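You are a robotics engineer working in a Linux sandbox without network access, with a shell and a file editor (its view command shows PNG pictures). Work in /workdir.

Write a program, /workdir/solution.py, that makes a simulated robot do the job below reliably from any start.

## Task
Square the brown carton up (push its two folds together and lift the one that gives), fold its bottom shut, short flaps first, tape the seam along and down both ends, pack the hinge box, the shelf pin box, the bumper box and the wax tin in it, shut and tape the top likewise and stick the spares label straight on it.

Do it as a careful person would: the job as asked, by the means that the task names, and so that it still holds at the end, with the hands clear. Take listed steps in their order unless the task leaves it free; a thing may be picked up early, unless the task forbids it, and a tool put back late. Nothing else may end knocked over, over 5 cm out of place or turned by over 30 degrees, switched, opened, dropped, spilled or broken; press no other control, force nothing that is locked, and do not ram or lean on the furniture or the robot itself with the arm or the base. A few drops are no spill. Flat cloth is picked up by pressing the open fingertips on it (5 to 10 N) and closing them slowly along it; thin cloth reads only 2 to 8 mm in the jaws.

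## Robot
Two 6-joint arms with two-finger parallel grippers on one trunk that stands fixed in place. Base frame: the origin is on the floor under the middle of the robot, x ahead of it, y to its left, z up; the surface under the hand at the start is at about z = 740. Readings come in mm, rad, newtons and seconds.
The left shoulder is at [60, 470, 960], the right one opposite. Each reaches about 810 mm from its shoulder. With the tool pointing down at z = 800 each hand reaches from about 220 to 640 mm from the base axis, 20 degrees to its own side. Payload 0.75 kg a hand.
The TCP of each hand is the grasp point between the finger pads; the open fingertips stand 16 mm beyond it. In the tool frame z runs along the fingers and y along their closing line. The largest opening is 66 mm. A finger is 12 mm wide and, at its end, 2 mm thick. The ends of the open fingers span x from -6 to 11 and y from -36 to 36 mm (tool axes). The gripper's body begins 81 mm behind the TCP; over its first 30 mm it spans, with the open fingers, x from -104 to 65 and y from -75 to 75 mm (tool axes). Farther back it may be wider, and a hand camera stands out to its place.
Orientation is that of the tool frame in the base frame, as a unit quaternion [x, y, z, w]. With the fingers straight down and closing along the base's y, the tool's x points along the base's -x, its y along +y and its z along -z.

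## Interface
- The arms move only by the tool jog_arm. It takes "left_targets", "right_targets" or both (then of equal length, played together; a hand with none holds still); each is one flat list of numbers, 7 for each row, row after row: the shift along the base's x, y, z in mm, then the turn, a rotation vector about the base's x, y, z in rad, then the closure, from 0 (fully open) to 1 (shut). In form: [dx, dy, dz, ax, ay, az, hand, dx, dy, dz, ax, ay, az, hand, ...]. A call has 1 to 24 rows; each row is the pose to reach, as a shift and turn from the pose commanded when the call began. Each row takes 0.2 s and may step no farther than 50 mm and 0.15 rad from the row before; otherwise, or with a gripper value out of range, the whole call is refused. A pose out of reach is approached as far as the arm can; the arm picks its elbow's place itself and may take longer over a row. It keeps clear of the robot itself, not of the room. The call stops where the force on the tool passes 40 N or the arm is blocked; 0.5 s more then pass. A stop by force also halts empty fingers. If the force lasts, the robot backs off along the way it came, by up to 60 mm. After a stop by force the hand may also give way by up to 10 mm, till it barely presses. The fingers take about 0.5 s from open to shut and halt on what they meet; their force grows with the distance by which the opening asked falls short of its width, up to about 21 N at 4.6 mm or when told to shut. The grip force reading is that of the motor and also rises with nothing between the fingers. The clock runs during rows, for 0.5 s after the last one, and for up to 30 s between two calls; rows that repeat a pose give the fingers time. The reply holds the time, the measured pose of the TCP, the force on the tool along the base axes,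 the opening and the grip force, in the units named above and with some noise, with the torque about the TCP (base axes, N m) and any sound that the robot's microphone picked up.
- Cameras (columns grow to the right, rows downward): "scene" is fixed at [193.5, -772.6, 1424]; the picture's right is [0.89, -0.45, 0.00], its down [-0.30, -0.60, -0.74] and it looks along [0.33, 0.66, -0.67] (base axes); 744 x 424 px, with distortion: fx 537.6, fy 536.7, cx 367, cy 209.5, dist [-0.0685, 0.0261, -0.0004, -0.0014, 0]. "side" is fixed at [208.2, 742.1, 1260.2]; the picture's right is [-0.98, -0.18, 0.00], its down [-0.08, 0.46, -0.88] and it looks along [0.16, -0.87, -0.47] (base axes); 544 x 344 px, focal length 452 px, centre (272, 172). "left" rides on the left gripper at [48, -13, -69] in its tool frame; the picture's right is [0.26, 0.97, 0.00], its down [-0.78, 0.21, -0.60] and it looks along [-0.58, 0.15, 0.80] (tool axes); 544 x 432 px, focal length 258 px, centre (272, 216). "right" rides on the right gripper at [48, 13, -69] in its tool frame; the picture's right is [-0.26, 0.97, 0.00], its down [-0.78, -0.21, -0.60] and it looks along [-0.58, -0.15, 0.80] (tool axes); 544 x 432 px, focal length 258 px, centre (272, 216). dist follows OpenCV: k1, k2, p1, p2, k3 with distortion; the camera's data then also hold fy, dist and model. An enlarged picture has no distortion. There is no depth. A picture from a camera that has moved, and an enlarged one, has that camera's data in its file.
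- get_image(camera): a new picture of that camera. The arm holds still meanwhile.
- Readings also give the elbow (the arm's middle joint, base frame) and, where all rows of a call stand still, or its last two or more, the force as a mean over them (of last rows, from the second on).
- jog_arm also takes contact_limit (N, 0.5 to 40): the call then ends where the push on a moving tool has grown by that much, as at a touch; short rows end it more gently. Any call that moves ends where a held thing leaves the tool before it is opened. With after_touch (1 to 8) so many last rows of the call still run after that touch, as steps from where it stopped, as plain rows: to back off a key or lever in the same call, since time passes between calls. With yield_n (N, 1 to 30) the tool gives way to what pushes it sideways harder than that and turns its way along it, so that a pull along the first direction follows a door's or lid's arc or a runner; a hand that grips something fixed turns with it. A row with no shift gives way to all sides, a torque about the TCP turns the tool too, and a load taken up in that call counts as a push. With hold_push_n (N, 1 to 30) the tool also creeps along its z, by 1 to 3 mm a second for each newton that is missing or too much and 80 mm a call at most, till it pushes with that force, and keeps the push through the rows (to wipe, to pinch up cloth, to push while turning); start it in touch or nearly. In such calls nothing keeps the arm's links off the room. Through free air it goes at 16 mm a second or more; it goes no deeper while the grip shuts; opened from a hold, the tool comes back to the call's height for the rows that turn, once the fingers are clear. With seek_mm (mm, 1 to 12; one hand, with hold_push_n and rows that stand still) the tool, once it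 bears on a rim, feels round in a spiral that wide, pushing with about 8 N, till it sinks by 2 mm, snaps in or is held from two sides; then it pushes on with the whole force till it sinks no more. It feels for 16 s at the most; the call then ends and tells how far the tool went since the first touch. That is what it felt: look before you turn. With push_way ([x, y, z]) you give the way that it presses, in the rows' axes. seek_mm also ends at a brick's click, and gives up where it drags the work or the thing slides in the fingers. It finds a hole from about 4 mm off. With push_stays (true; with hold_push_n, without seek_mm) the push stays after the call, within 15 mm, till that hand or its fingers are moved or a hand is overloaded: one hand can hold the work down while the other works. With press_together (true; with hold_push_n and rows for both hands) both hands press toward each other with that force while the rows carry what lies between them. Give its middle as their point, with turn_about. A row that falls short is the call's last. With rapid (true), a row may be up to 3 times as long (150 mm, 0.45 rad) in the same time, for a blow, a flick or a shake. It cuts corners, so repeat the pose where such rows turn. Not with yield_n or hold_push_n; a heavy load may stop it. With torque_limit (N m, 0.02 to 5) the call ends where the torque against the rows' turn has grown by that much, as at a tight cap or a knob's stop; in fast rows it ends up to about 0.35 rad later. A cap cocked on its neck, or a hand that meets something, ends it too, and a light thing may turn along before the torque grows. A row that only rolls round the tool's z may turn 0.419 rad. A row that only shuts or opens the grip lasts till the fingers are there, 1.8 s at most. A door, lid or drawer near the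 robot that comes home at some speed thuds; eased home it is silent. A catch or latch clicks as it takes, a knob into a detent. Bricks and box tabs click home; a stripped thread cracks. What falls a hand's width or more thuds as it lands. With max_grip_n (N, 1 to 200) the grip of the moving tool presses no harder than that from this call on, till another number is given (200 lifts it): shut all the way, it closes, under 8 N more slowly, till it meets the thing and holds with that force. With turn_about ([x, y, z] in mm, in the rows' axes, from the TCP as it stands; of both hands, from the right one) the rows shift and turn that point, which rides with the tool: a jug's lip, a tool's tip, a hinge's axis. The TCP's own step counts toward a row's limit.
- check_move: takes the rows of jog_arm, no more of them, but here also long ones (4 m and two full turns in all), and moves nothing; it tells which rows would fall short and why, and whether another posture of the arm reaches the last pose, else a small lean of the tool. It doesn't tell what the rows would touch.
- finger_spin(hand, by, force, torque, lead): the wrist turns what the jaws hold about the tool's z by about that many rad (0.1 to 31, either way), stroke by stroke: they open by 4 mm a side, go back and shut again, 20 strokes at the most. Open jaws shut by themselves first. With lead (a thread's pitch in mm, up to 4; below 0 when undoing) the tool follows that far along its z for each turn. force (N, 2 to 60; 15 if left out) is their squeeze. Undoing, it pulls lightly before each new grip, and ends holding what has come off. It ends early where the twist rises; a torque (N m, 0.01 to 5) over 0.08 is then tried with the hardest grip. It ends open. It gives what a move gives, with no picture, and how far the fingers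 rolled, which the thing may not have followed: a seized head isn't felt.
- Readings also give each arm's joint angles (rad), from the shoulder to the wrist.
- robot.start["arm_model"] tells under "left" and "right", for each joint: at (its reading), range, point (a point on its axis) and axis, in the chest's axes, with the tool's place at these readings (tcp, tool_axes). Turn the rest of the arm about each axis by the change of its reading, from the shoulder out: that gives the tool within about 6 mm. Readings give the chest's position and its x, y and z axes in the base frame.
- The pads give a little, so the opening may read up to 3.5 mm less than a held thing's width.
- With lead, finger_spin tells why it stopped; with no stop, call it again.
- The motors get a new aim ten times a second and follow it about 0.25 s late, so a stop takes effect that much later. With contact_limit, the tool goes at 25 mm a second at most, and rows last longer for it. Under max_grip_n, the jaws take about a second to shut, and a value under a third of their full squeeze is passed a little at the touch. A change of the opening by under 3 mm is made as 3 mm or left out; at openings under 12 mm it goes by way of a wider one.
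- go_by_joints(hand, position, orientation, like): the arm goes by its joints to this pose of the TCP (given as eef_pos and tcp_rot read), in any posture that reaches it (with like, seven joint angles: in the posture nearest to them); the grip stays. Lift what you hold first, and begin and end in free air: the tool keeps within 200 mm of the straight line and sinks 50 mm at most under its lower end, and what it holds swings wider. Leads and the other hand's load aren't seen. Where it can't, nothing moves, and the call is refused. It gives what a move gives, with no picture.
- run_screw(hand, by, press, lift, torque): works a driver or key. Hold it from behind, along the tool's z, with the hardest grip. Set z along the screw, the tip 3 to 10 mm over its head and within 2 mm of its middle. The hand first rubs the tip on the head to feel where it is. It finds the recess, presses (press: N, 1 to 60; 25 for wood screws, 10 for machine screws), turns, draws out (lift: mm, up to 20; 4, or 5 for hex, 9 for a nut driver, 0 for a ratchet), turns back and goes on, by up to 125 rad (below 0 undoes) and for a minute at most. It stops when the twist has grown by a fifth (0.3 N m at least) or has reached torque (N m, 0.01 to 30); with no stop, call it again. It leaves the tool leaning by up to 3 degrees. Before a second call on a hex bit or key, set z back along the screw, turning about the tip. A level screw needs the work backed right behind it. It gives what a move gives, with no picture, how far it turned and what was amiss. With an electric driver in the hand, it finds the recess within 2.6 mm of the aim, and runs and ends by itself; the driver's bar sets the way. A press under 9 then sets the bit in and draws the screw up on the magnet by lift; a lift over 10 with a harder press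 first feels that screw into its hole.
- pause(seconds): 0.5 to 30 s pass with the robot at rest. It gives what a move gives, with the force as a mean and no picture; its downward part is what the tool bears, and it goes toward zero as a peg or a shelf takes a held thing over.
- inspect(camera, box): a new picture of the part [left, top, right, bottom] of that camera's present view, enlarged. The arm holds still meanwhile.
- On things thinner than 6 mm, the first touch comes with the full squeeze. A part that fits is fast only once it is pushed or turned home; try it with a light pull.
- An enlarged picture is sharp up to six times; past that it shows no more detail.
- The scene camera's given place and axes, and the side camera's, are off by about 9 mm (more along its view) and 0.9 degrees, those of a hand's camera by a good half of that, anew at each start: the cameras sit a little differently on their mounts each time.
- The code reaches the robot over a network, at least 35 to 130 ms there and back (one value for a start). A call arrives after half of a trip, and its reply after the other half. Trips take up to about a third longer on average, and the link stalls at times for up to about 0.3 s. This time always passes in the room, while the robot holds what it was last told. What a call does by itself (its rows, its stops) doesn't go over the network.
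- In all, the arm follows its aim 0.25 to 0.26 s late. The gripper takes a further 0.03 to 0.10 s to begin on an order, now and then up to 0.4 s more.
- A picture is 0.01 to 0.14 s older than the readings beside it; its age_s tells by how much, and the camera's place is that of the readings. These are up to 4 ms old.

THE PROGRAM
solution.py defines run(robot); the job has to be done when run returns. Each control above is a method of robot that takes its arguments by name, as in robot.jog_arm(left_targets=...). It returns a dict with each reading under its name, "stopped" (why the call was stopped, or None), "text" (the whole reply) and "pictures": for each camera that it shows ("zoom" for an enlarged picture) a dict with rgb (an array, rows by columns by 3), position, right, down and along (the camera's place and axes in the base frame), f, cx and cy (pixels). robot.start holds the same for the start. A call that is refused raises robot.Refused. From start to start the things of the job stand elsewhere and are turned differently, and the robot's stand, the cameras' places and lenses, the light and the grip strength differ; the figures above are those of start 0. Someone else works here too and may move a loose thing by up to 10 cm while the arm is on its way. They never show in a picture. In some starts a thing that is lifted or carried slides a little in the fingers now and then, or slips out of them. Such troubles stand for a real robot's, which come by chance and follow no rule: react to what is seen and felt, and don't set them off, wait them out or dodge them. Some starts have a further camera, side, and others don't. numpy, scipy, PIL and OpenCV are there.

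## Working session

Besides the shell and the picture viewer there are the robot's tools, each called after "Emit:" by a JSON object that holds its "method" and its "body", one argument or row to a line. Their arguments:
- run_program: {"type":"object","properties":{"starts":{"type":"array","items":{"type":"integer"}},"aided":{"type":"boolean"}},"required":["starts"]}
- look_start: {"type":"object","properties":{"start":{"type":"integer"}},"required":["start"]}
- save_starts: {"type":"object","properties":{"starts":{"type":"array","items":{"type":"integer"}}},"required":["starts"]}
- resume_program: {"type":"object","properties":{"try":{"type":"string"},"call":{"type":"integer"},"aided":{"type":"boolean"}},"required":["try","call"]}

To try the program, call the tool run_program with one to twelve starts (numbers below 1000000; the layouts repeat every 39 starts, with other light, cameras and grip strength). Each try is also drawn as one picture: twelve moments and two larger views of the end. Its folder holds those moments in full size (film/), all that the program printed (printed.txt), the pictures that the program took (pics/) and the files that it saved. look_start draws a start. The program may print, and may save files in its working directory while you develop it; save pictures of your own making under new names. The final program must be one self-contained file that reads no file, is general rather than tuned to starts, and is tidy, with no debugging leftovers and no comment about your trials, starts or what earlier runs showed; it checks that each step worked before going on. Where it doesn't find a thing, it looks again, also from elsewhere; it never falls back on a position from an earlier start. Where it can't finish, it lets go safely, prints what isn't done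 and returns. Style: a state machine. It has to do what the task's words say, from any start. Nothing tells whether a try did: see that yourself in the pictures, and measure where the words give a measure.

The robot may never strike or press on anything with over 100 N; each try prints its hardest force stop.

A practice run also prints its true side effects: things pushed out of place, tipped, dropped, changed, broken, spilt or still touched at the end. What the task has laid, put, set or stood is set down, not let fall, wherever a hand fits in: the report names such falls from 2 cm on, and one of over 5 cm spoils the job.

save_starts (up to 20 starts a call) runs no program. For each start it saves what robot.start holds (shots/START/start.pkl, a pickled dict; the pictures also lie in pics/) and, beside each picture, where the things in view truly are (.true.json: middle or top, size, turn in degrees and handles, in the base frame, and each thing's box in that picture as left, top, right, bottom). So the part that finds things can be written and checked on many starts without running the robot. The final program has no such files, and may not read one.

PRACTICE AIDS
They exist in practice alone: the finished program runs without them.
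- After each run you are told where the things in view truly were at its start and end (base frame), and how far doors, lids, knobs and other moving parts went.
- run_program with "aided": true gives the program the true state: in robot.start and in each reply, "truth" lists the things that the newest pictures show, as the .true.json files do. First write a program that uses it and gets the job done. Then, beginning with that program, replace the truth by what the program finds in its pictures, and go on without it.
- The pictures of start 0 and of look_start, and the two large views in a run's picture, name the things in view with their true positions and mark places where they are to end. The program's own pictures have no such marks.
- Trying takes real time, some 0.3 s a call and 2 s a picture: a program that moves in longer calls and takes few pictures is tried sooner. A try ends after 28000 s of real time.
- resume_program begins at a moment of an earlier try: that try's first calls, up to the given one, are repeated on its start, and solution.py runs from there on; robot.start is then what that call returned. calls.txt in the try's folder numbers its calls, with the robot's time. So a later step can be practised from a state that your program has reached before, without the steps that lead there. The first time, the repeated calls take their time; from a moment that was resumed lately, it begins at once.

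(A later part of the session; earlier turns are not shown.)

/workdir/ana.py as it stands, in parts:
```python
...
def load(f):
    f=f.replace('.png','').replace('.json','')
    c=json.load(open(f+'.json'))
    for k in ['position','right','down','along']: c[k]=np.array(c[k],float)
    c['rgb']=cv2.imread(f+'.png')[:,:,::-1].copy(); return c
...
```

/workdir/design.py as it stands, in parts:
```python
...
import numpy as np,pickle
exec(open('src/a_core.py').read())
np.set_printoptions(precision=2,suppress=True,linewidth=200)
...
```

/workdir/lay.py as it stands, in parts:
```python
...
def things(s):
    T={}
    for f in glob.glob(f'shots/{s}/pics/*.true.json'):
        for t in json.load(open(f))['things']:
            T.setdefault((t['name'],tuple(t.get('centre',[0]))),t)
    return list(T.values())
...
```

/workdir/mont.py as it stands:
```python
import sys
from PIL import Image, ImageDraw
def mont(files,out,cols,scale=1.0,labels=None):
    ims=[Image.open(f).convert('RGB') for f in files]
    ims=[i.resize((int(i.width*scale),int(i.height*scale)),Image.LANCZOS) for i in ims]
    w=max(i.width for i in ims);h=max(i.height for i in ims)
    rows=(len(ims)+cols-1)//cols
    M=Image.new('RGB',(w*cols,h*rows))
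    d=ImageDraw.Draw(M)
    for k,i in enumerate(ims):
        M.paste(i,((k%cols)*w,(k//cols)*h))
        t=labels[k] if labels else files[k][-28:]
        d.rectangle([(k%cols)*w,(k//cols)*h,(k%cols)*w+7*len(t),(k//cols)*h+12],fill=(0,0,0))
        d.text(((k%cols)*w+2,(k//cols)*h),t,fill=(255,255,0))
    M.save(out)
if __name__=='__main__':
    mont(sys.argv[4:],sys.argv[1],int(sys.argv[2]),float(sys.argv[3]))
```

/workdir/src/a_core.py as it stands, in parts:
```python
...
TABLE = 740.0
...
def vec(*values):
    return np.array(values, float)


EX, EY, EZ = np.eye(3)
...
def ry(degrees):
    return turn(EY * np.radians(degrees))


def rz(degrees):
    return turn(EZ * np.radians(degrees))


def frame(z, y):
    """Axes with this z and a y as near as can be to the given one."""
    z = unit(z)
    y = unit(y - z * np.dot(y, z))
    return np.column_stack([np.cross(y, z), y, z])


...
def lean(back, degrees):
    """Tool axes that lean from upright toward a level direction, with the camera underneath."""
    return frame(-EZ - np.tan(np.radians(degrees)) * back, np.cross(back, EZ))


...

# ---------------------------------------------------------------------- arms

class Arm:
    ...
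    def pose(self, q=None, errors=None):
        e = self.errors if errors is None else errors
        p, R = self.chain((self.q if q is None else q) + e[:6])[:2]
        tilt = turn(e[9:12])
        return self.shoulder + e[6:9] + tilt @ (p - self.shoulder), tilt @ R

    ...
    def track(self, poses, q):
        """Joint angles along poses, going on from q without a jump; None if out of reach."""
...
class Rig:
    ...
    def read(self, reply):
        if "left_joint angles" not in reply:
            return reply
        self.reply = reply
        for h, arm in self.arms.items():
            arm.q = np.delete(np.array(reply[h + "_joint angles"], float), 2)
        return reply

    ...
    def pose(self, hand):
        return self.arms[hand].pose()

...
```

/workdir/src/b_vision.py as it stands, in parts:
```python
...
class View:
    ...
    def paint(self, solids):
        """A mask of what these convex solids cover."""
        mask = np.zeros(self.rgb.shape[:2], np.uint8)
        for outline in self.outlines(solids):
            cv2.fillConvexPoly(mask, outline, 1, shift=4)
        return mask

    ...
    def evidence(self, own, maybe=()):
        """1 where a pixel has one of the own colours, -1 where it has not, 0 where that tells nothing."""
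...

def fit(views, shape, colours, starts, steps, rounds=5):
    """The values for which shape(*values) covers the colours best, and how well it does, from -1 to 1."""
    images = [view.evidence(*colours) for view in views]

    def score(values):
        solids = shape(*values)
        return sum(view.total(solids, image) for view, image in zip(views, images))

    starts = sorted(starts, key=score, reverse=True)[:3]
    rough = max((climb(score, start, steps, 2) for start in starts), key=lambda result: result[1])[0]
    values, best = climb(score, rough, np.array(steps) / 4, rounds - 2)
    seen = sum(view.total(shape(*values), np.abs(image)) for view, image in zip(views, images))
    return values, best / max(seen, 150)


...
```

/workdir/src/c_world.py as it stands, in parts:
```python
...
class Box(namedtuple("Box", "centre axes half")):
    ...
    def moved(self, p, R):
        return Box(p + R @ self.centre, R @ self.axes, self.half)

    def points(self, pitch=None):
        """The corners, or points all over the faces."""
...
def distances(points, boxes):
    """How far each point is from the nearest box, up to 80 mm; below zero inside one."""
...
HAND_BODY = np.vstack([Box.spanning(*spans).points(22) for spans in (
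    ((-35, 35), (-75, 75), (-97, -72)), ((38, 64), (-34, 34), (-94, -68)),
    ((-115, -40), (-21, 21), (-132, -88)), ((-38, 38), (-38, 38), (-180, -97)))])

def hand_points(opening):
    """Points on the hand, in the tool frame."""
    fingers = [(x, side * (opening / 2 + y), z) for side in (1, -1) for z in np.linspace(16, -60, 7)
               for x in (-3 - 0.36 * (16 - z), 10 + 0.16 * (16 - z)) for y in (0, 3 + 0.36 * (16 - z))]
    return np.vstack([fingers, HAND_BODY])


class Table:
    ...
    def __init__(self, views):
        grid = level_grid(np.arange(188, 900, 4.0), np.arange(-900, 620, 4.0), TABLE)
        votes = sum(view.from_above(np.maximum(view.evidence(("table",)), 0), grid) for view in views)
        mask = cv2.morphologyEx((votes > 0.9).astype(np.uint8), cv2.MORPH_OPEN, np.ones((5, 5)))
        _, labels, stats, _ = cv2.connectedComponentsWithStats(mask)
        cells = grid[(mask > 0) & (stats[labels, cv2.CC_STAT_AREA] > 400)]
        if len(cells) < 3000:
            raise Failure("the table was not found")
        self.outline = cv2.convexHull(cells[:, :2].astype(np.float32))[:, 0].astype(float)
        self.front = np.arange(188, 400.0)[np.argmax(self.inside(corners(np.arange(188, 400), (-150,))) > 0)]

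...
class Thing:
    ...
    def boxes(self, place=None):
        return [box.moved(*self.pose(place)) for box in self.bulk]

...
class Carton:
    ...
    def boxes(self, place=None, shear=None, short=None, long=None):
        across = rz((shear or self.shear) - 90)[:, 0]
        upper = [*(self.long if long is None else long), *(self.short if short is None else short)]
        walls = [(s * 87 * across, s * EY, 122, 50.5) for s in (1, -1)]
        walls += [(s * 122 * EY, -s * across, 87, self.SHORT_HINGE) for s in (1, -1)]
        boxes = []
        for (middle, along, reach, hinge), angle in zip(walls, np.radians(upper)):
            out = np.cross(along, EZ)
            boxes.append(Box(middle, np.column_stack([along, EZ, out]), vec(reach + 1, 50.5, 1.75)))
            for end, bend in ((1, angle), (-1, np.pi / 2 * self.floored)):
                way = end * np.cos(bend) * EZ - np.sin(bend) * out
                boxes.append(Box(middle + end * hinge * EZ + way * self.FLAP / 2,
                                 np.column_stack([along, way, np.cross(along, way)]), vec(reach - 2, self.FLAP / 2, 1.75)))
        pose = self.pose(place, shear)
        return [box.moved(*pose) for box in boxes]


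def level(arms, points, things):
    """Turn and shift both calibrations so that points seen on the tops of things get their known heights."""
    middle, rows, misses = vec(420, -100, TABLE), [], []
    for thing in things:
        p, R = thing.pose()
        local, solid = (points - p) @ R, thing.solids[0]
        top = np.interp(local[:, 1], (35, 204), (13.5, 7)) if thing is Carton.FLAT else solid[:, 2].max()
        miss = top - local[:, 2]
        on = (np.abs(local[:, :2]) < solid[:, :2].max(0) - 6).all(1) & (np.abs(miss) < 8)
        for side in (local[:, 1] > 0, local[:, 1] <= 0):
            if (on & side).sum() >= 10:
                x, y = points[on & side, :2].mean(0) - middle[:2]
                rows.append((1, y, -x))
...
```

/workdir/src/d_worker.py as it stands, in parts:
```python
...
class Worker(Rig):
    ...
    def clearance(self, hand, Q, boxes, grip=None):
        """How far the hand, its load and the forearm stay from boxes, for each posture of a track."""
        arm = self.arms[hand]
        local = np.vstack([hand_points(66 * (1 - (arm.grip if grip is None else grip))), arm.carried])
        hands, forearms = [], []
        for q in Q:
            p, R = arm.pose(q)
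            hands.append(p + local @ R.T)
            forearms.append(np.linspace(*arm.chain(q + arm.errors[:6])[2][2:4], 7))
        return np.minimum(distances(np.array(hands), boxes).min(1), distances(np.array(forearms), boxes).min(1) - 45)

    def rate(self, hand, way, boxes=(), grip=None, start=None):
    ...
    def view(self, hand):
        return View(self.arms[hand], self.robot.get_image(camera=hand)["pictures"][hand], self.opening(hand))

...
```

```bash
cd /workdir; for n in 018 019 020; do echo "=== $n"; sed -n '/^def run/,$p' runs/${n}_start0/solution.py; tail -30 runs/${n}_start0/printed.txt | cut -c1-200; done; head -20 runs/080_start0/calls.txt; tail -3 runs/080_start0/calls.txt
```

```text
=== 018
def run(robot):
    b=Bot(robot,{'left':.2,'right':.2})
    b.show('s'); b.carton('s')
    R={'left':RX(-30)@RZ(90)@DOWN,'right':RX(30)@RZ(-90)@DOWN}
    c=b.th('brown carton')['centre']; B=V(c[0],c[1]-120,743)
    PL=b.p('left')
    for th in (15,25,35,45,55,65,75,85,95,105):
        t=np.radians(th); r=170 if th<30 else 160 if th<50 else 140
        tip=B+V(0,-r*np.cos(t),r*np.sin(t))+V(0,-np.sin(t),-np.cos(t))*3
        if th<50: tip[2]-=8
        Rr=RX(30+max(0,th-75))@RZ(-90)@DOWN
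        T=tip-Rr@V(7,0,16)
        e=PL-b.p('left'); e[2]=0
        nudge(b,{'right':(T-b.p('right'),rotv(Rr@b.R('right').T)),'left':(e,rotv(R['left']@b.R('left').T))},3,1)
        brief(b,th)
    b.carton('end'); b.pic('scene'); b.pic('side')
    b.go('right',b.p('right')+V(0,-60,10)); b.carton('rel')
    b.go('right',b.p('right')+V(0,-60,10)); b.carton('rel')
    b.up(robot.pause(seconds=5)); b.carton('rel'); b.pic('scene')
s l t 62.1 p [461.6  39.2 765.2] z [-0.0, -0.5, -0.87] y [-1.0, 0.0, -0.0] F [ 2.7  9.9 11.3] T [0.1, -0.38, 0.37] op 53.4 0.9 q [0.69, 0.88, 0.0, 1.27, 0.62, 0.73, 1.85]
s r t 62.1 p [ 464.5 -396.8  780.4] z [0.0, 0.5, -0.87] y [1.0, -0.0, 0.0] F [ -0.5 -16.6  -2.9] T [-0.15, -0.03, -0.43] op 52.8 0.2 q [-0.07, 0.56, 0.0, 1.87, 0.71, 0.88, 1.0]
s C[463.0, -92.0, 742.0] yaw-89.0 tilt0 lw=8 rw=8 lBf=-0 rBf=-0 ltf=0 bw=172 rtf=0 fBf=0
15 L [461.8  39.9 765.4] [-2.8 14.8 13.4] R [ 465.6 -395.2  786.8] [  1.2 -19.6  -1.8] w 9.9 ([463.0, -92.0, 742.0], -89.0, 0)
25 L [461.8  40.6 765.5] [-1.7 14.5 13.9] R [ 465.7 -386.3  817.7] [  0.1 -21.8   0.6] w 20.7 ([462.0, -91.0, 742.0], -89.0, 0)
STOP stopped in row 4 (right hand): the arm was blocked (hand on something outside); the comman
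35 L [462.4  41.9 766.1] [-1.5  1.2  0.3] R [ 469.6 -384.5  829.2] [0.3 0.6 2.2] w 12.2 ([462.0, -90.0, 742.0], -89.0, 0)
45 L [464.3  40.8 766.5] [ 4.5 -2.1 -0.1] R [ 457.8 -339.6  846. ] [ 0.8 -0.4 -3.3] w 2.0 ([462.0, -90.0, 742.0], -89.0, 0)
55 L [462.5  39.  766.5] [ 1.6 -0.3  0.4] R [ 462.6 -310.5  864.9] [ 0.2  0.8 -3.7] w 2.0 ([462.0, -91.0, 742.0], -89.0, 0)
65 L [462.   39.  766.3] [ 1.5 -0.4  1.1] R [ 463.5 -289.5  877. ] [ 0.3 -0.9 -4.2] w 2.0 ([462.0, -91.0, 742.0], -89.0, 0)
75 L [461.2  39.3 766.2] [ 0.8 -0.5  1. ] R [ 464.4 -265.7  888.2] [-0.9 -0.6 -3.7] w 2.0 ([461.0, -91.0, 742.0], -89.0, 0)
85 L [461.   39.4 766. ] [ 2.2 -0.9  1. ] R [ 466.3 -237.2  903.1] [0.  1.2 1.5] w 2.0 ([461.0, -91.0, 742.0], -89.0, 0)
95 L [460.3  39.6 766.4] [-3.   2.7  0.5] R [ 462.9 -219.7  886.5] [0.8 0.8 2.1] w 2.0 ([461.0, -91.0, 742.0], -89.0, 0)
105 L [460.7  37.5 767.8] [-3.6  4.3  0.4] R [ 464.6 -199.5  880.4] [0.1 0.6 1. ] w 2.0 ([461.0, -91.0, 742.0], -89.0, 0)
end C[461.0, -91.0, 742.0] yaw-89.0 tilt0 lw=2 lBf=-0 ltf=0 bw=178 fBf=0 bBf=0 ftf=0 rw=2 btf=0
rel C[461.0, -91.0, 742.0] yaw-89.0 tilt0 lw=2 bw=178 lBf=-0 ltf=0 rw=2 bBf=0 fBf=0 rBf=-0 ftf=0
rel C[461.0, -91.0, 742.0] yaw-89.0 tilt0 lw=2 lBf=-0 ltf=0 rw=2 bw=178 fBf=0 rBf=-0 ftf=0 bBf=0
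rel C[461.0, -91.0, 742.0] yaw-89.0 tilt0 lw=2 lBf=-0 ltf=0 rw=2 bw=178 fBf=0 rBf=-0 ftf=0 bBf=0
=== 019
def run(robot):
    b=Bot(robot,{'left':.2,'right':.2})
    c=b.th('brown carton')['centre']; B=V(c[0],c[1]-120,743)
    def C(th): t=np.radians(th); return B+V(0,-170*np.cos(t),170*np.sin(t))
    p=8
    for th in (15,22,30,38,46,54,62,70,78,86,94,102,110):
        d=C(th)-C(p); p=th
        if th>40: d[2]-=5
        nudge(b,{'right':(d,V(0,0,0))},2,1)
        brief(b,th)
    b.carton('end'); b.pic('scene'); b.pic('side')
    for i in range(6):
        nudge(b,{'right':(V(0,-25,0),V(0,0,0))},2,1); brief(b,'rel')
    b.up(robot.pause(seconds=5)); b.carton('rel'); b.pic('scene')
15 L [461.9  39.8 765.5] [-2.6 14.4 13.3] R [ 465.3 -392.5  800.5] [ -0.7 -17.6  -1.7] w 14.5 ([463.0, -92.0, 742.0], -89.0, 0)
22 L [462.1  40.3 765.6] [-1.8 14.7 14.4] R [ 467.7 -384.7  823.6] [  0.1 -17.1   0.7] w 22.8 ([463.0, -92.0, 742.0], -89.0, 0)
30 L [462.4  41.  765.8] [-2.3 15.2 16.1] R [ 466.6 -373.8  845.5] [  0.3 -16.6   1.9] w 31.0 ([463.0, -92.0, 742.0], -89.0, 0)
38 L [462.7  42.3 766.5] [-3.2 17.  17.3] R [ 466.6 -358.3  867.2] [ -3.2 -15.4   5.4] w 40.1 ([463.0, -92.0, 742.0], -89.0, 0)
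46 L [463.4  43.  766.9] [-3.2 17.  18.5] R [ 467.6 -344.2  882.4] [ -6.9 -18.8  11.8] w 47.1 ([463.0, -92.0, 742.0], -89.0, 0)
54 L [463.9  44.1 767.4] [-3.7 18.1 18.9] R [ 469.7 -322.6  900.7] [ -9.3 -19.7  18.6] w 56.7 ([464.0, -92.0, 742.0], -88.0, 0)
62 L [464.9  48.5 759.7] [-0.6 13.2 11.7] R [ 469.6 -284.7  920.6] [ -6.1 -12.9  27.1] w 71.8 ([465.0, -92.0, 743.0], -88.0, 0)
70 L [464.9  48.4 759.8] [ 0.9 14.8 12.6] R [ 467.7 -247.6  929.8] [-4.6 -5.6 22.1] w 84.9 ([465.0, -92.0, 743.0], -88.0, 1)
78 L [464.9  48.4 759.7] [-0.4 16.  10.4] R [ 468.2 -234.8  930.9] [-11.3 -13.9  24.3] w 89.5 ([465.0, -93.0, 743.0], -88.0, 1)
86 L [465.2  48.4 760. ] [-1.6 14.8 13.2] R [ 462.1 -200.6  907.8] [-1.2 -1.8  2.8] w 126.7 ([464.0, -155.0, 752.0], -90.0, 5)
94 L [465.1  48.4 760. ] [-0.3 15.2 12. ] R [ 463.2 -188.1  899.9] [ -7.9 -10.5   4.5] w 135.0 ([464.0, -164.0, 756.0], -89.0, 7)
102 L [465.8  48.7 759.8] [-0.6 16.5 10.3] R [ 472.1 -185.6  899.2] [-12.6 -25.9  20.6] w 135.0 ([472.0, -162.0, 755.0], -88.0, 6)
STOP stopped in row 2 (right hand): the force on the tool passed its limit at 43 N (the reading
110 L [465.8  48.5 761.1] [-3.7  5.4  3.1] R [ 479.2 -189.1  900.6] [ 5.8 -0.9  4.6] w 135.0 ([478.0, -163.0, 756.0], -86.0, 7)
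end C[478.0, -163.0, 756.0] yaw-86.0 tilt7 lw=135 rw=135 lBf=-0 bw=45 rBf=-0 ltf=0 rtf=0 bBf=0 btf=0 fBf=1
rel L [465.5  48.5 761.2] [-4.8  3.7  4. ] R [ 475.5 -208.3  897.6] [6.1 2.3 0.8] w 131.5 ([477.0, -184.0, 747.0], -87.0, 2)
rel L [465.5  48.5 761.2] [-4.2  3.2  2.3] R [ 474.7 -233.6  895.9] [ 6.7  3.  -1.2] w 125.6 ([476.0, -190.0, 742.0], -87.0, 0)
rel L [465.6  48.4 761.2] [-2.8  2.4  1.3] R [ 476.1 -258.3  896.2] [ 6.8  1.4 -1.7] w 118.0 ([476.0, -190.0, 742.0], -87.0, 0)
rel L [465.9  48.4 761.3] [-2.8  2.5  0.5] R [ 476.  -283.4  895.9] [ 8.   1.6 -2.5] w 109.2 ([476.0, -190.0, 742.0], -87.0, 0)
rel L [466.   48.3 761.3] [-2.6  2.4  1.9] R [ 476.2 -308.6  896.7] [ 6.8  1.  -2.1] w 99.3 ([476.0, -190.0, 742.0], -87.0, 0)
rel L [466.1  48.3 761.3] [-2.5  1.4  1.2] R [ 475.8 -332.7  896.9] [ 6.8  1.2 -2. ] w 89.3 ([476.0, -190.0, 742.0], -87.0, 0)
rel C[476.0, -190.0, 742.0] yaw-87.0 tilt0 rw=89 rBf=-0 rtf=0 lw=89 bw=91 lBf=-0 bBf=0 ltf=0 btf=0
=== 020
def run(robot):
    b=Bot(robot,{'left':.2,'right':.2})
    for i in range(5):
        nudge(b,{'right':(V(0,-25,0),V(0,0,0))},2,1); brief(b,'rel')
    for i in range(3):
        b.up(robot.pause(seconds=10)); b.carton('rel')
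    b.pic('scene')
rel L [466.   48.2 761.1] [-1.5  1.1  1.3] R [ 476.5 -357.6  897.5] [ 7.3  0.8 -1.7] w 84.8 ([476.0, -190.0, 742.0], -87.0, 0)
rel L [466.1  48.2 761.1] [-2.2  1.4  1. ] R [ 475.6 -382.2  898.2] [ 5.6  0.1 -1.8] w 84.3 ([476.0, -190.0, 742.0], -87.0, 0)
rel L [466.1  48.2 761.1] [-1.4  0.8  0.6] R [ 474.  -406.3  898.5] [ 2.5 -0.3 -2.2] w 84.3 ([476.0, -190.0, 742.0], -87.0, 0)
rel L [466.1  48.2 761.1] [-1.6  1.9  1.1] R [ 473.1 -430.6  902. ] [-3.6  0.9 -1.7] w 84.3 ([476.0, -190.0, 742.0], -87.0, 0)
rel L [466.2  48.2 761.1] [-1.2  2.2  0.6] R [ 473.5 -456.9  904.3] [-6.2  1.6  0.9] w 84.3 ([476.0, -190.0, 742.0], -87.0, 0)
rel C[476.0, -190.0, 742.0] yaw-87.0 tilt0 lw=84 rw=84 lBf=-0 ltf=0 rBf=-0 rtf=0 fBf=1
rel C[476.0, -190.0, 742.0] yaw-87.0 tilt0 lw=84 rw=84 lBf=-0 ltf=0 rBf=-0 rtf=0 fBf=1
rel C[476.0, -190.0, 742.0] yaw-87.0 tilt0 lw=84 rw=84 lBf=-0 ltf=0 rBf=-0 rtf=0 fBf=1
1 3.0 s jog_arm
2 5.8 s jog_arm
3 5.8 s get_image
4 9.2 s jog_arm
5 9.3 s get_image
6 12.5 s jog_arm
7 12.5 s get_image
8 17.9 s jog_arm
9 20.9 s jog_arm
10 20.9 s get_image
11 25.7 s jog_arm
12 25.8 s get_image
13 27.6 s jog_arm
14 27.6 s get_image
15 31.0 s jog_arm
16 31.1 s get_image
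17 33.9 s jog_arm
18 33.9 s get_image
19 38.5 s jog_arm
20 38.5 s get_image
45 87.6 s jog_arm
46 87.7 s get_image
47 88.9 s jog_arm
```

```bash
cd /workdir; python3 lay2.py 0 20 && cp v/a.png v/l1.png; python3 lay2.py 20 39 && cp v/a.png v/l2.png; python3 - <<'E'
from lay import things
for s in range(39):
    T={t['name']:t for t in things(s)}
    import numpy as np
    t=T['brown carton']; a=np.radians(t['yaw']); c=np.array(t['centre'][:2])+85*np.array([np.cos(a),np.sin(a)])
    f=lambda n:'%4d %4d %4d'%(*T[n]['centre'][:2],T[n]['yaw']) if n in T else '      -       '
    print('%2d'%s,'F %3d %4d %3d'%(*c,t['yaw']+90),'|gun',f('red tape gun'),'|lab',f('spares label'),'|',f('hinge box'),'|',f('shelf pin box'),'|',f('bumper box'),'|',f('wax tin'))
E
```

```text
 0 F 460 -183   0 |gun       -        |lab  605  142  -90 |  367   90  -70 |  328  222  138 |  453  215  140 |  465   92  -99
 1 F 360 -283   0 |gun       -        |lab  505   42  -90 |  242   10  -20 |  314  146   64 |  390  137  -93 |  407   29  -56
 2 F 438 -221  13 |gun       -        |lab  640  169 -120 |  356  101  -36 |  408  271 -176 |  515  187   70 |  481   90   81
 3 F 441 -338  14 |gun       -        |lab  538   77  -98 |  329  -60  -24 |  424   85  -63 |  295  124  116 |  443  -11  -98Traceback (most recent call last):
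  File "<stdin>", line 5, in <module>
KeyError: 'brown carton'
```

View /workdir/v/l1.png

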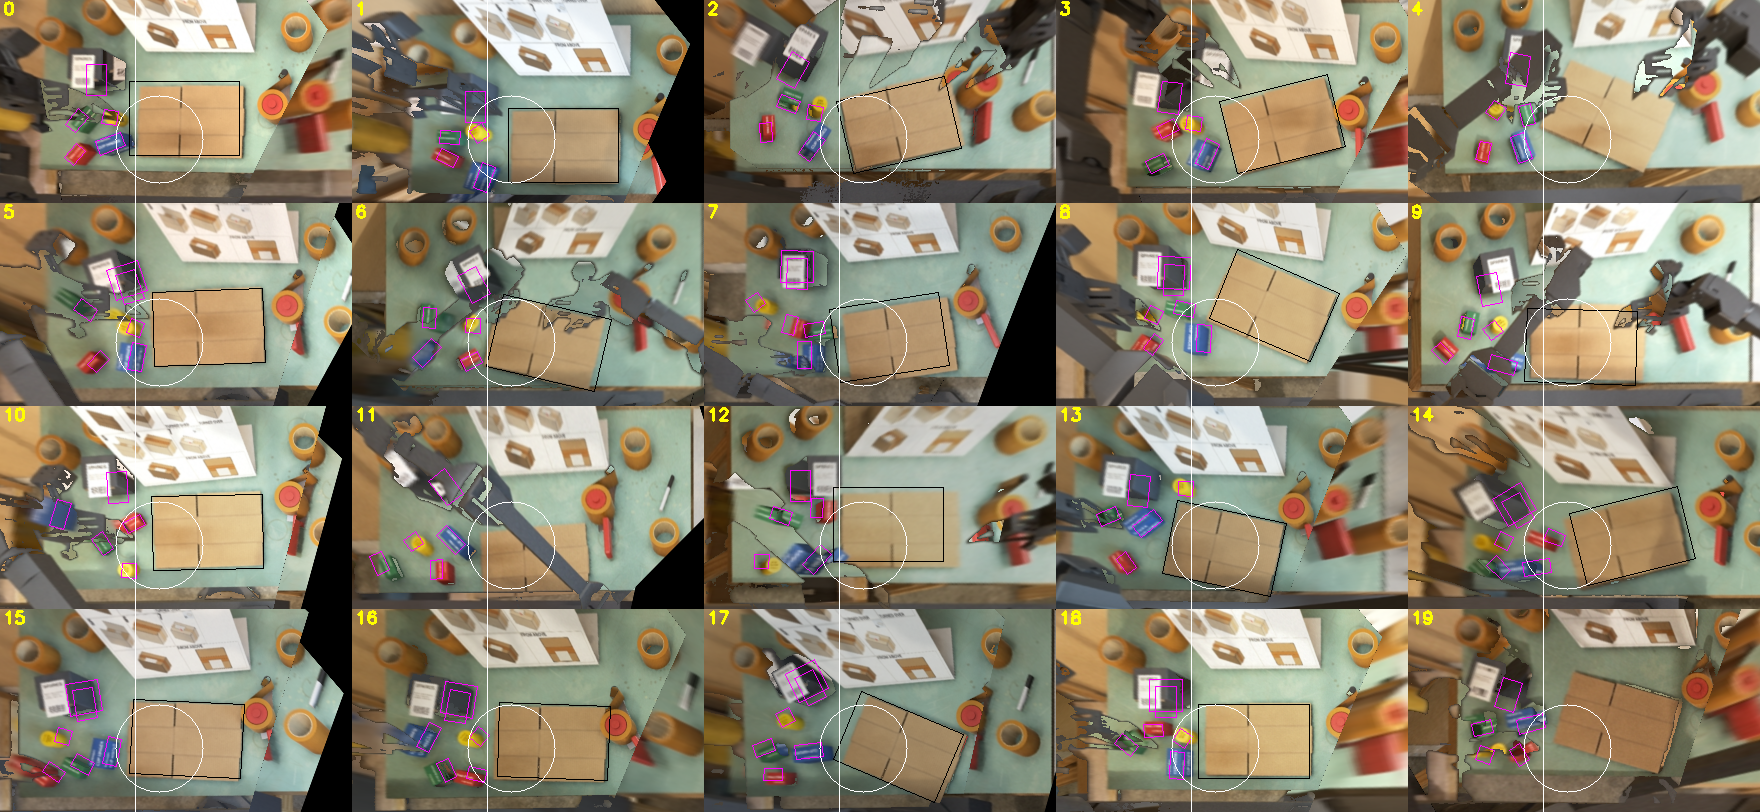

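View /workdir/v/l2.png

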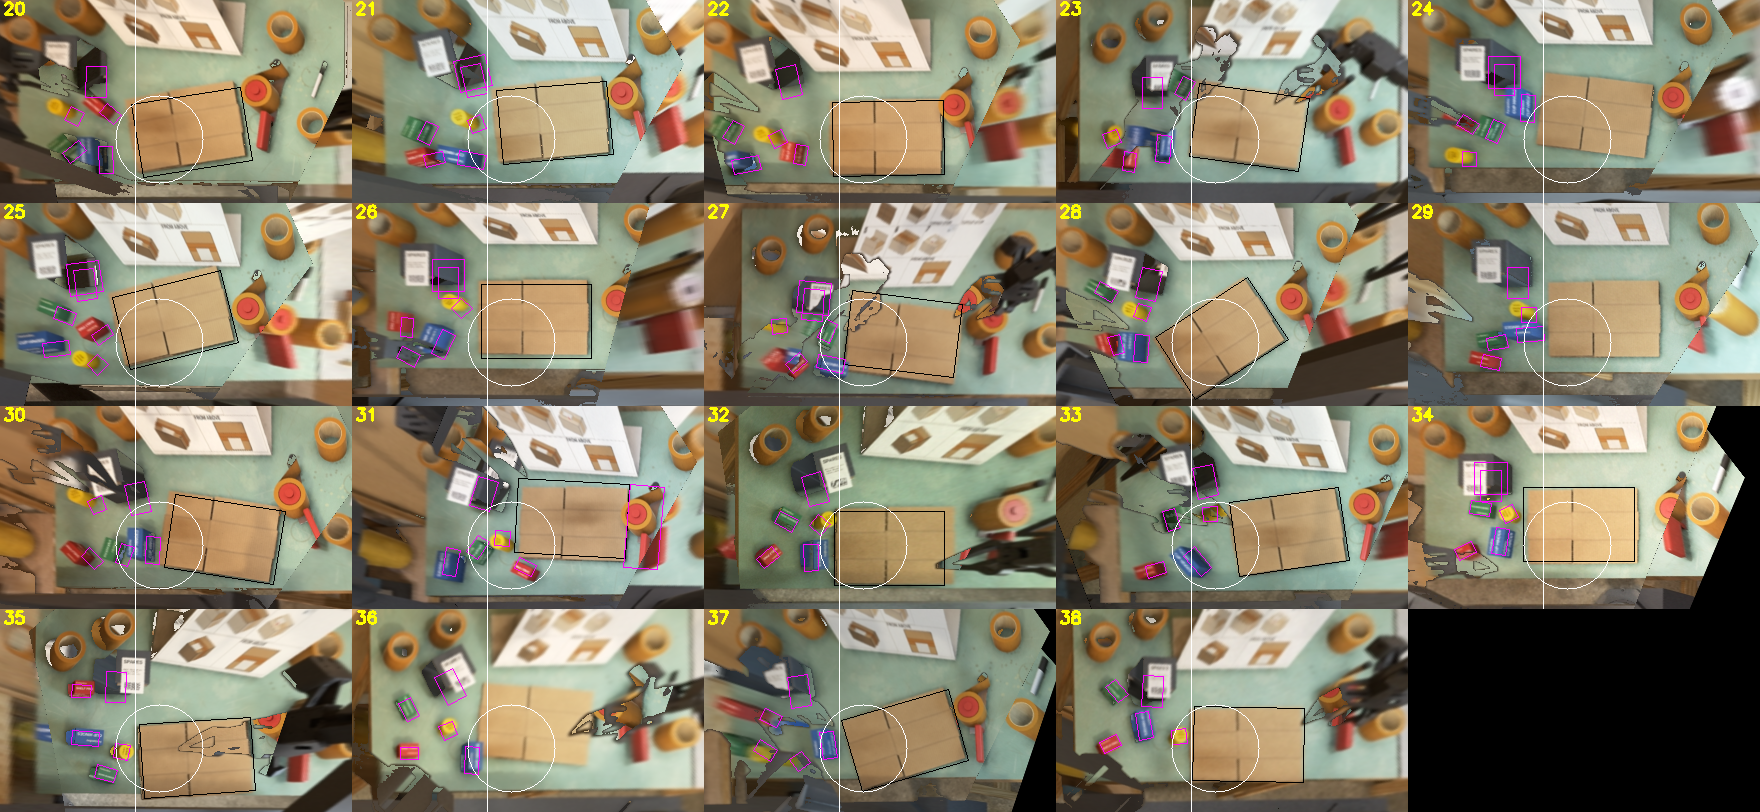

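```bash
cd /workdir; python3 - <<'E'
import re
def sub(f,a,b,n=1):
    s=open(f).read(); assert s.count(a)>=1,(f,a); open(f,'w').write(s.replace(a,b,n))
sub('src/a_core.py','''# ---------------------------------------------------------------------- arms
''','''def eye(target, distance, azimuth, tilt, roll=0):
    """The pose from which a hand's camera sees a target from this side, past the fingertips."""
    sight = lean(rz(azimuth) @ EX, tilt) @ rz(roll)
    R = sight @ ry(22)
    return target - distance * sight[:, 2] - R @ vec(48, 0, -69), R


def held(pose, hold):
    """Where the hand is if a thing has this pose; hold is the hand's pose in the thing's frame."""
    return pose[0] + pose[1] @ hold[0], pose[1] @ hold[1]


def inverse(pose):
    return -pose[1].T @ pose[0], pose[1].T


# ---------------------------------------------------------------------- arms
''')
sub('src/b_vision.py','''def fit(views, shape, colours, starts, steps, rounds=5):
    """The values for which shape(*values) covers the colours best, and how well it does, from -1 to 1."""
    images = [view.evidence(*colours) for view in views]
''','''def fit(views, shape, colours, starts, steps, rounds=5, backdrop=None):
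    """The values for which shape(*values) covers the colours best, and how well it does, from -1 to 1.

    With a backdrop, only the pixels in front of that solid count."""
    images = [view.evidence(*colours) * (1 if backdrop is None else view.paint([backdrop])) for view in views]
''')
sub('src/c_world.py','''        self.front = np.arange''','''        self.top = np.insert(self.outline, 2, TABLE, axis=1)
        self.front = np.arange''')
sub('src/c_world.py','''        return [box.moved(*pose) for box in boxes]

''','''        return [box.moved(*pose) for box in boxes]

    def refit(self, views, table, starts=None, flaps=True):
        """Take over what these views show near the known state, if they show the carton well."""
        def shape(x, y, yaw, shear, *angles):
            return [box.points() for box in self.boxes((x, y, yaw), shear, angles[:2], angles[2:])]

        starts = [(*start, *self.short, *self.long) for start in starts or [(*self.place, self.shear)]]
        steps = (8, 8, 4, 4 * (not self.floored), *[8 * flaps] * 4)
        values, quality = fit(views, shape, self.COLOURS, starts, steps, backdrop=table.top)
        if quality > 0.6:
            self.place, self.shear, self.short, self.long = values[:3], values[3], values[4:6], values[6:]
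        return quality > 0.6

''')
sub('src/d_worker.py','''        """How far the hand, its load and the forearm stay from boxes, for each posture of a track."""''','''        """For each posture: how far the hand, its load and the forearm stay from boxes, and the hand's body from the table."""''')
sub('src/d_worker.py','''        local = np.vstack([hand_points(66 * (1 - (arm.grip if grip is None else grip))), arm.carried])''','''        local = np.vstack([arm.carried, finger_points(66 * (1 - (arm.grip if grip is None else grip))), HAND_BODY])''')
sub('src/d_worker.py','''        return np.minimum(distances(np.array(hands), boxes).min(1), distances(np.array(forearms), boxes).min(1) - 45)
''','''        hands = np.array(hands)
        return np.min([distances(hands, boxes).min(1), distances(np.array(forearms), boxes).min(1) - 45,
                       hands[:, -len(HAND_BODY):, 2].min(1) - TABLE], axis=0)
''')
sub('src/c_world.py','''def hand_points(opening):
    """Points on the hand, in the tool frame."""
    fingers = [(x, side * (opening / 2 + y), z) for side in (1, -1) for z in np.linspace(16, -60, 7)
               for x in (-3 - 0.36 * (16 - z), 10 + 0.16 * (16 - z)) for y in (0, 3 + 0.36 * (16 - z))]
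    return np.vstack([fingers, HAND_BODY])
''','''def finger_points(opening):
    """Points on the fingers, in the tool frame."""
    return np.array([(x, side * (opening / 2 + y), z) for side in (1, -1) for z in np.linspace(16, -60, 7)
                     for x in (-3 - 0.36 * (16 - z), 10 + 0.16 * (16 - z)) for y in (0, 3 + 0.36 * (16 - z))])
''')
E
sed -n 1,60p <<< "$(python3 - <<'E'
import pickle,numpy as np
for s in (0,1,7,9,17,31):
    D,T,S=pickle.load(open(f'/workdir/runs/080_start{s}/cal.pkl','rb'))
    for t in T:
        if s==0 and not t['name'].startswith('brown carton ') or 'gun' in t['name']: print(s,t)
E
)" | cut -c1-330
```

```text
0 {'name': 'brown carton', 'centre': [460.0, -98.0, 742.0], 'size': [240.0, 101.0, 4.0], 'yaw': -90.0, 'tilt': 0, 'foot_top_z': [740.0, 743.0]}
0 {'name': 'hinge box', 'centre': [367.0, 90.0, 760.0], 'size': [100.0, 52.0, 40.0], 'yaw': -70.0, 'tilt': 0, 'foot_top_z': [740.0, 780.0]}
0 {'name': 'shelf pin box', 'centre': [328.0, 222.0, 755.0], 'size': [70.0, 45.0, 30.0], 'yaw': 138.0, 'tilt': 0, 'foot_top_z': [740.0, 770.0]}
0 {'name': 'bumper box', 'centre': [453.0, 215.0, 752.0], 'size': [75.0, 48.0, 25.0], 'yaw': 140.0, 'tilt': 0, 'foot_top_z': [740.0, 765.0]}
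0 {'name': 'wax tin', 'centre': [465.0, 92.0, 757.0], 'size': [54.0, 54.0, 34.0], 'yaw': -99.0, 'tilt': 0, 'foot_top_z': [740.0, 774.0]}
0 {'name': 'spares label', 'centre': [605.0, 142.0, 815.0], 'size': [76.0, 114.0, 0.0], 'yaw': -90.0, 'tilt': 0, 'foot_top_z': [814.0, 816.0]}
0 {'name': 'red tape gun', 'centre': [474.0, -529.0, 769.0], 'size': [307.0, 125.0, 58.0], 'yaw': 10.0, 'tilt': 0, 'foot_top_z': [740.0, 798.0], 'handles': [[385.0, -562.0, 769.0]]}
0 {'name': 'packing tape roll', 'centre': [460.0, -693.0, 764.0], 'size': [108.0, 108.0, 48.0], 'yaw': 90.0, 'tilt': 0, 'foot_top_z': [740.0, 788.0]}
0 {'name': 'label feeder', 'centre': [631.0, 142.0, 777.0], 'size': [120.0, 118.0, 75.0], 'yaw': -90.0, 'tilt': 0, 'foot_top_z': [740.0, 815.0]}
0 {'name': 'marker pen', 'centre': [640.0, -697.0, 747.0], 'size': [136.0, 17.0, 14.0], 'yaw': -20.0, 'tilt': 0, 'foot_top_z': [739.0, 755.0]}
1 {'name': 'red tape gun', 'centre': [374.0, -629.0, 769.0], 'size': [307.0, 125.0, 58.0], 'yaw': 10.0, 'tilt': 0, 'foot_top_z': [740.0, 798.0], 'handles': [[285.0, -662.0, 769.0]]}
7 {'name': 'red tape gun', 'centre': [509.0, -484.0, 769.0], 'size': [307.0, 125.0, 58.0], 'yaw': 25.0, 'tilt': 0, 'foot_top_z': [740.0, 798.0], 'handles': [[431.0, -539.0, 769.0]]}
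9 {'name': 'red tape gun', 'centre': [466.0, -425.0, 769.0], 'size': [307.0, 125.0, 58.0], 'yaw': 18.0, 'tilt': 0, 'foot_top_z': [740.0, 798.0], 'handles': [[382.0, -471.0, 769.0]]}
17 {'name': 'red tape gun', 'centre': [455.0, -507.0, 769.0], 'size': [307.0, 125.0, 58.0], 'yaw': -2.0, 'tilt': 0, 'foot_top_z': [740.0, 798.0], 'handles': [[360.0, -521.0, 769.0]]}
31 {'name': 'red tape gun', 'centre': [451.0, -581.0, 769.0], 'size': [307.0, 125.0, 58.0], 'yaw': -5.0, 'tilt': 0, 'foot_top_z': [740.0, 798.0], 'handles': [[356.0, -591.0, 769.0]]}
```

```bash
cd /workdir; ls runs/063_start0/pics | head -20; python3 mont.py v/a.png 3 1 $(ls runs/063_start0/pics/*.png | grep -v '/000_' | tail -6)
```

```text
146_right.json
146_right.png
147_left.json
147_left.png
150_right.json
150_right.png
156_right.json
156_right.png
157_left.json
157_left.png
158_scene.json
158_scene.png
```

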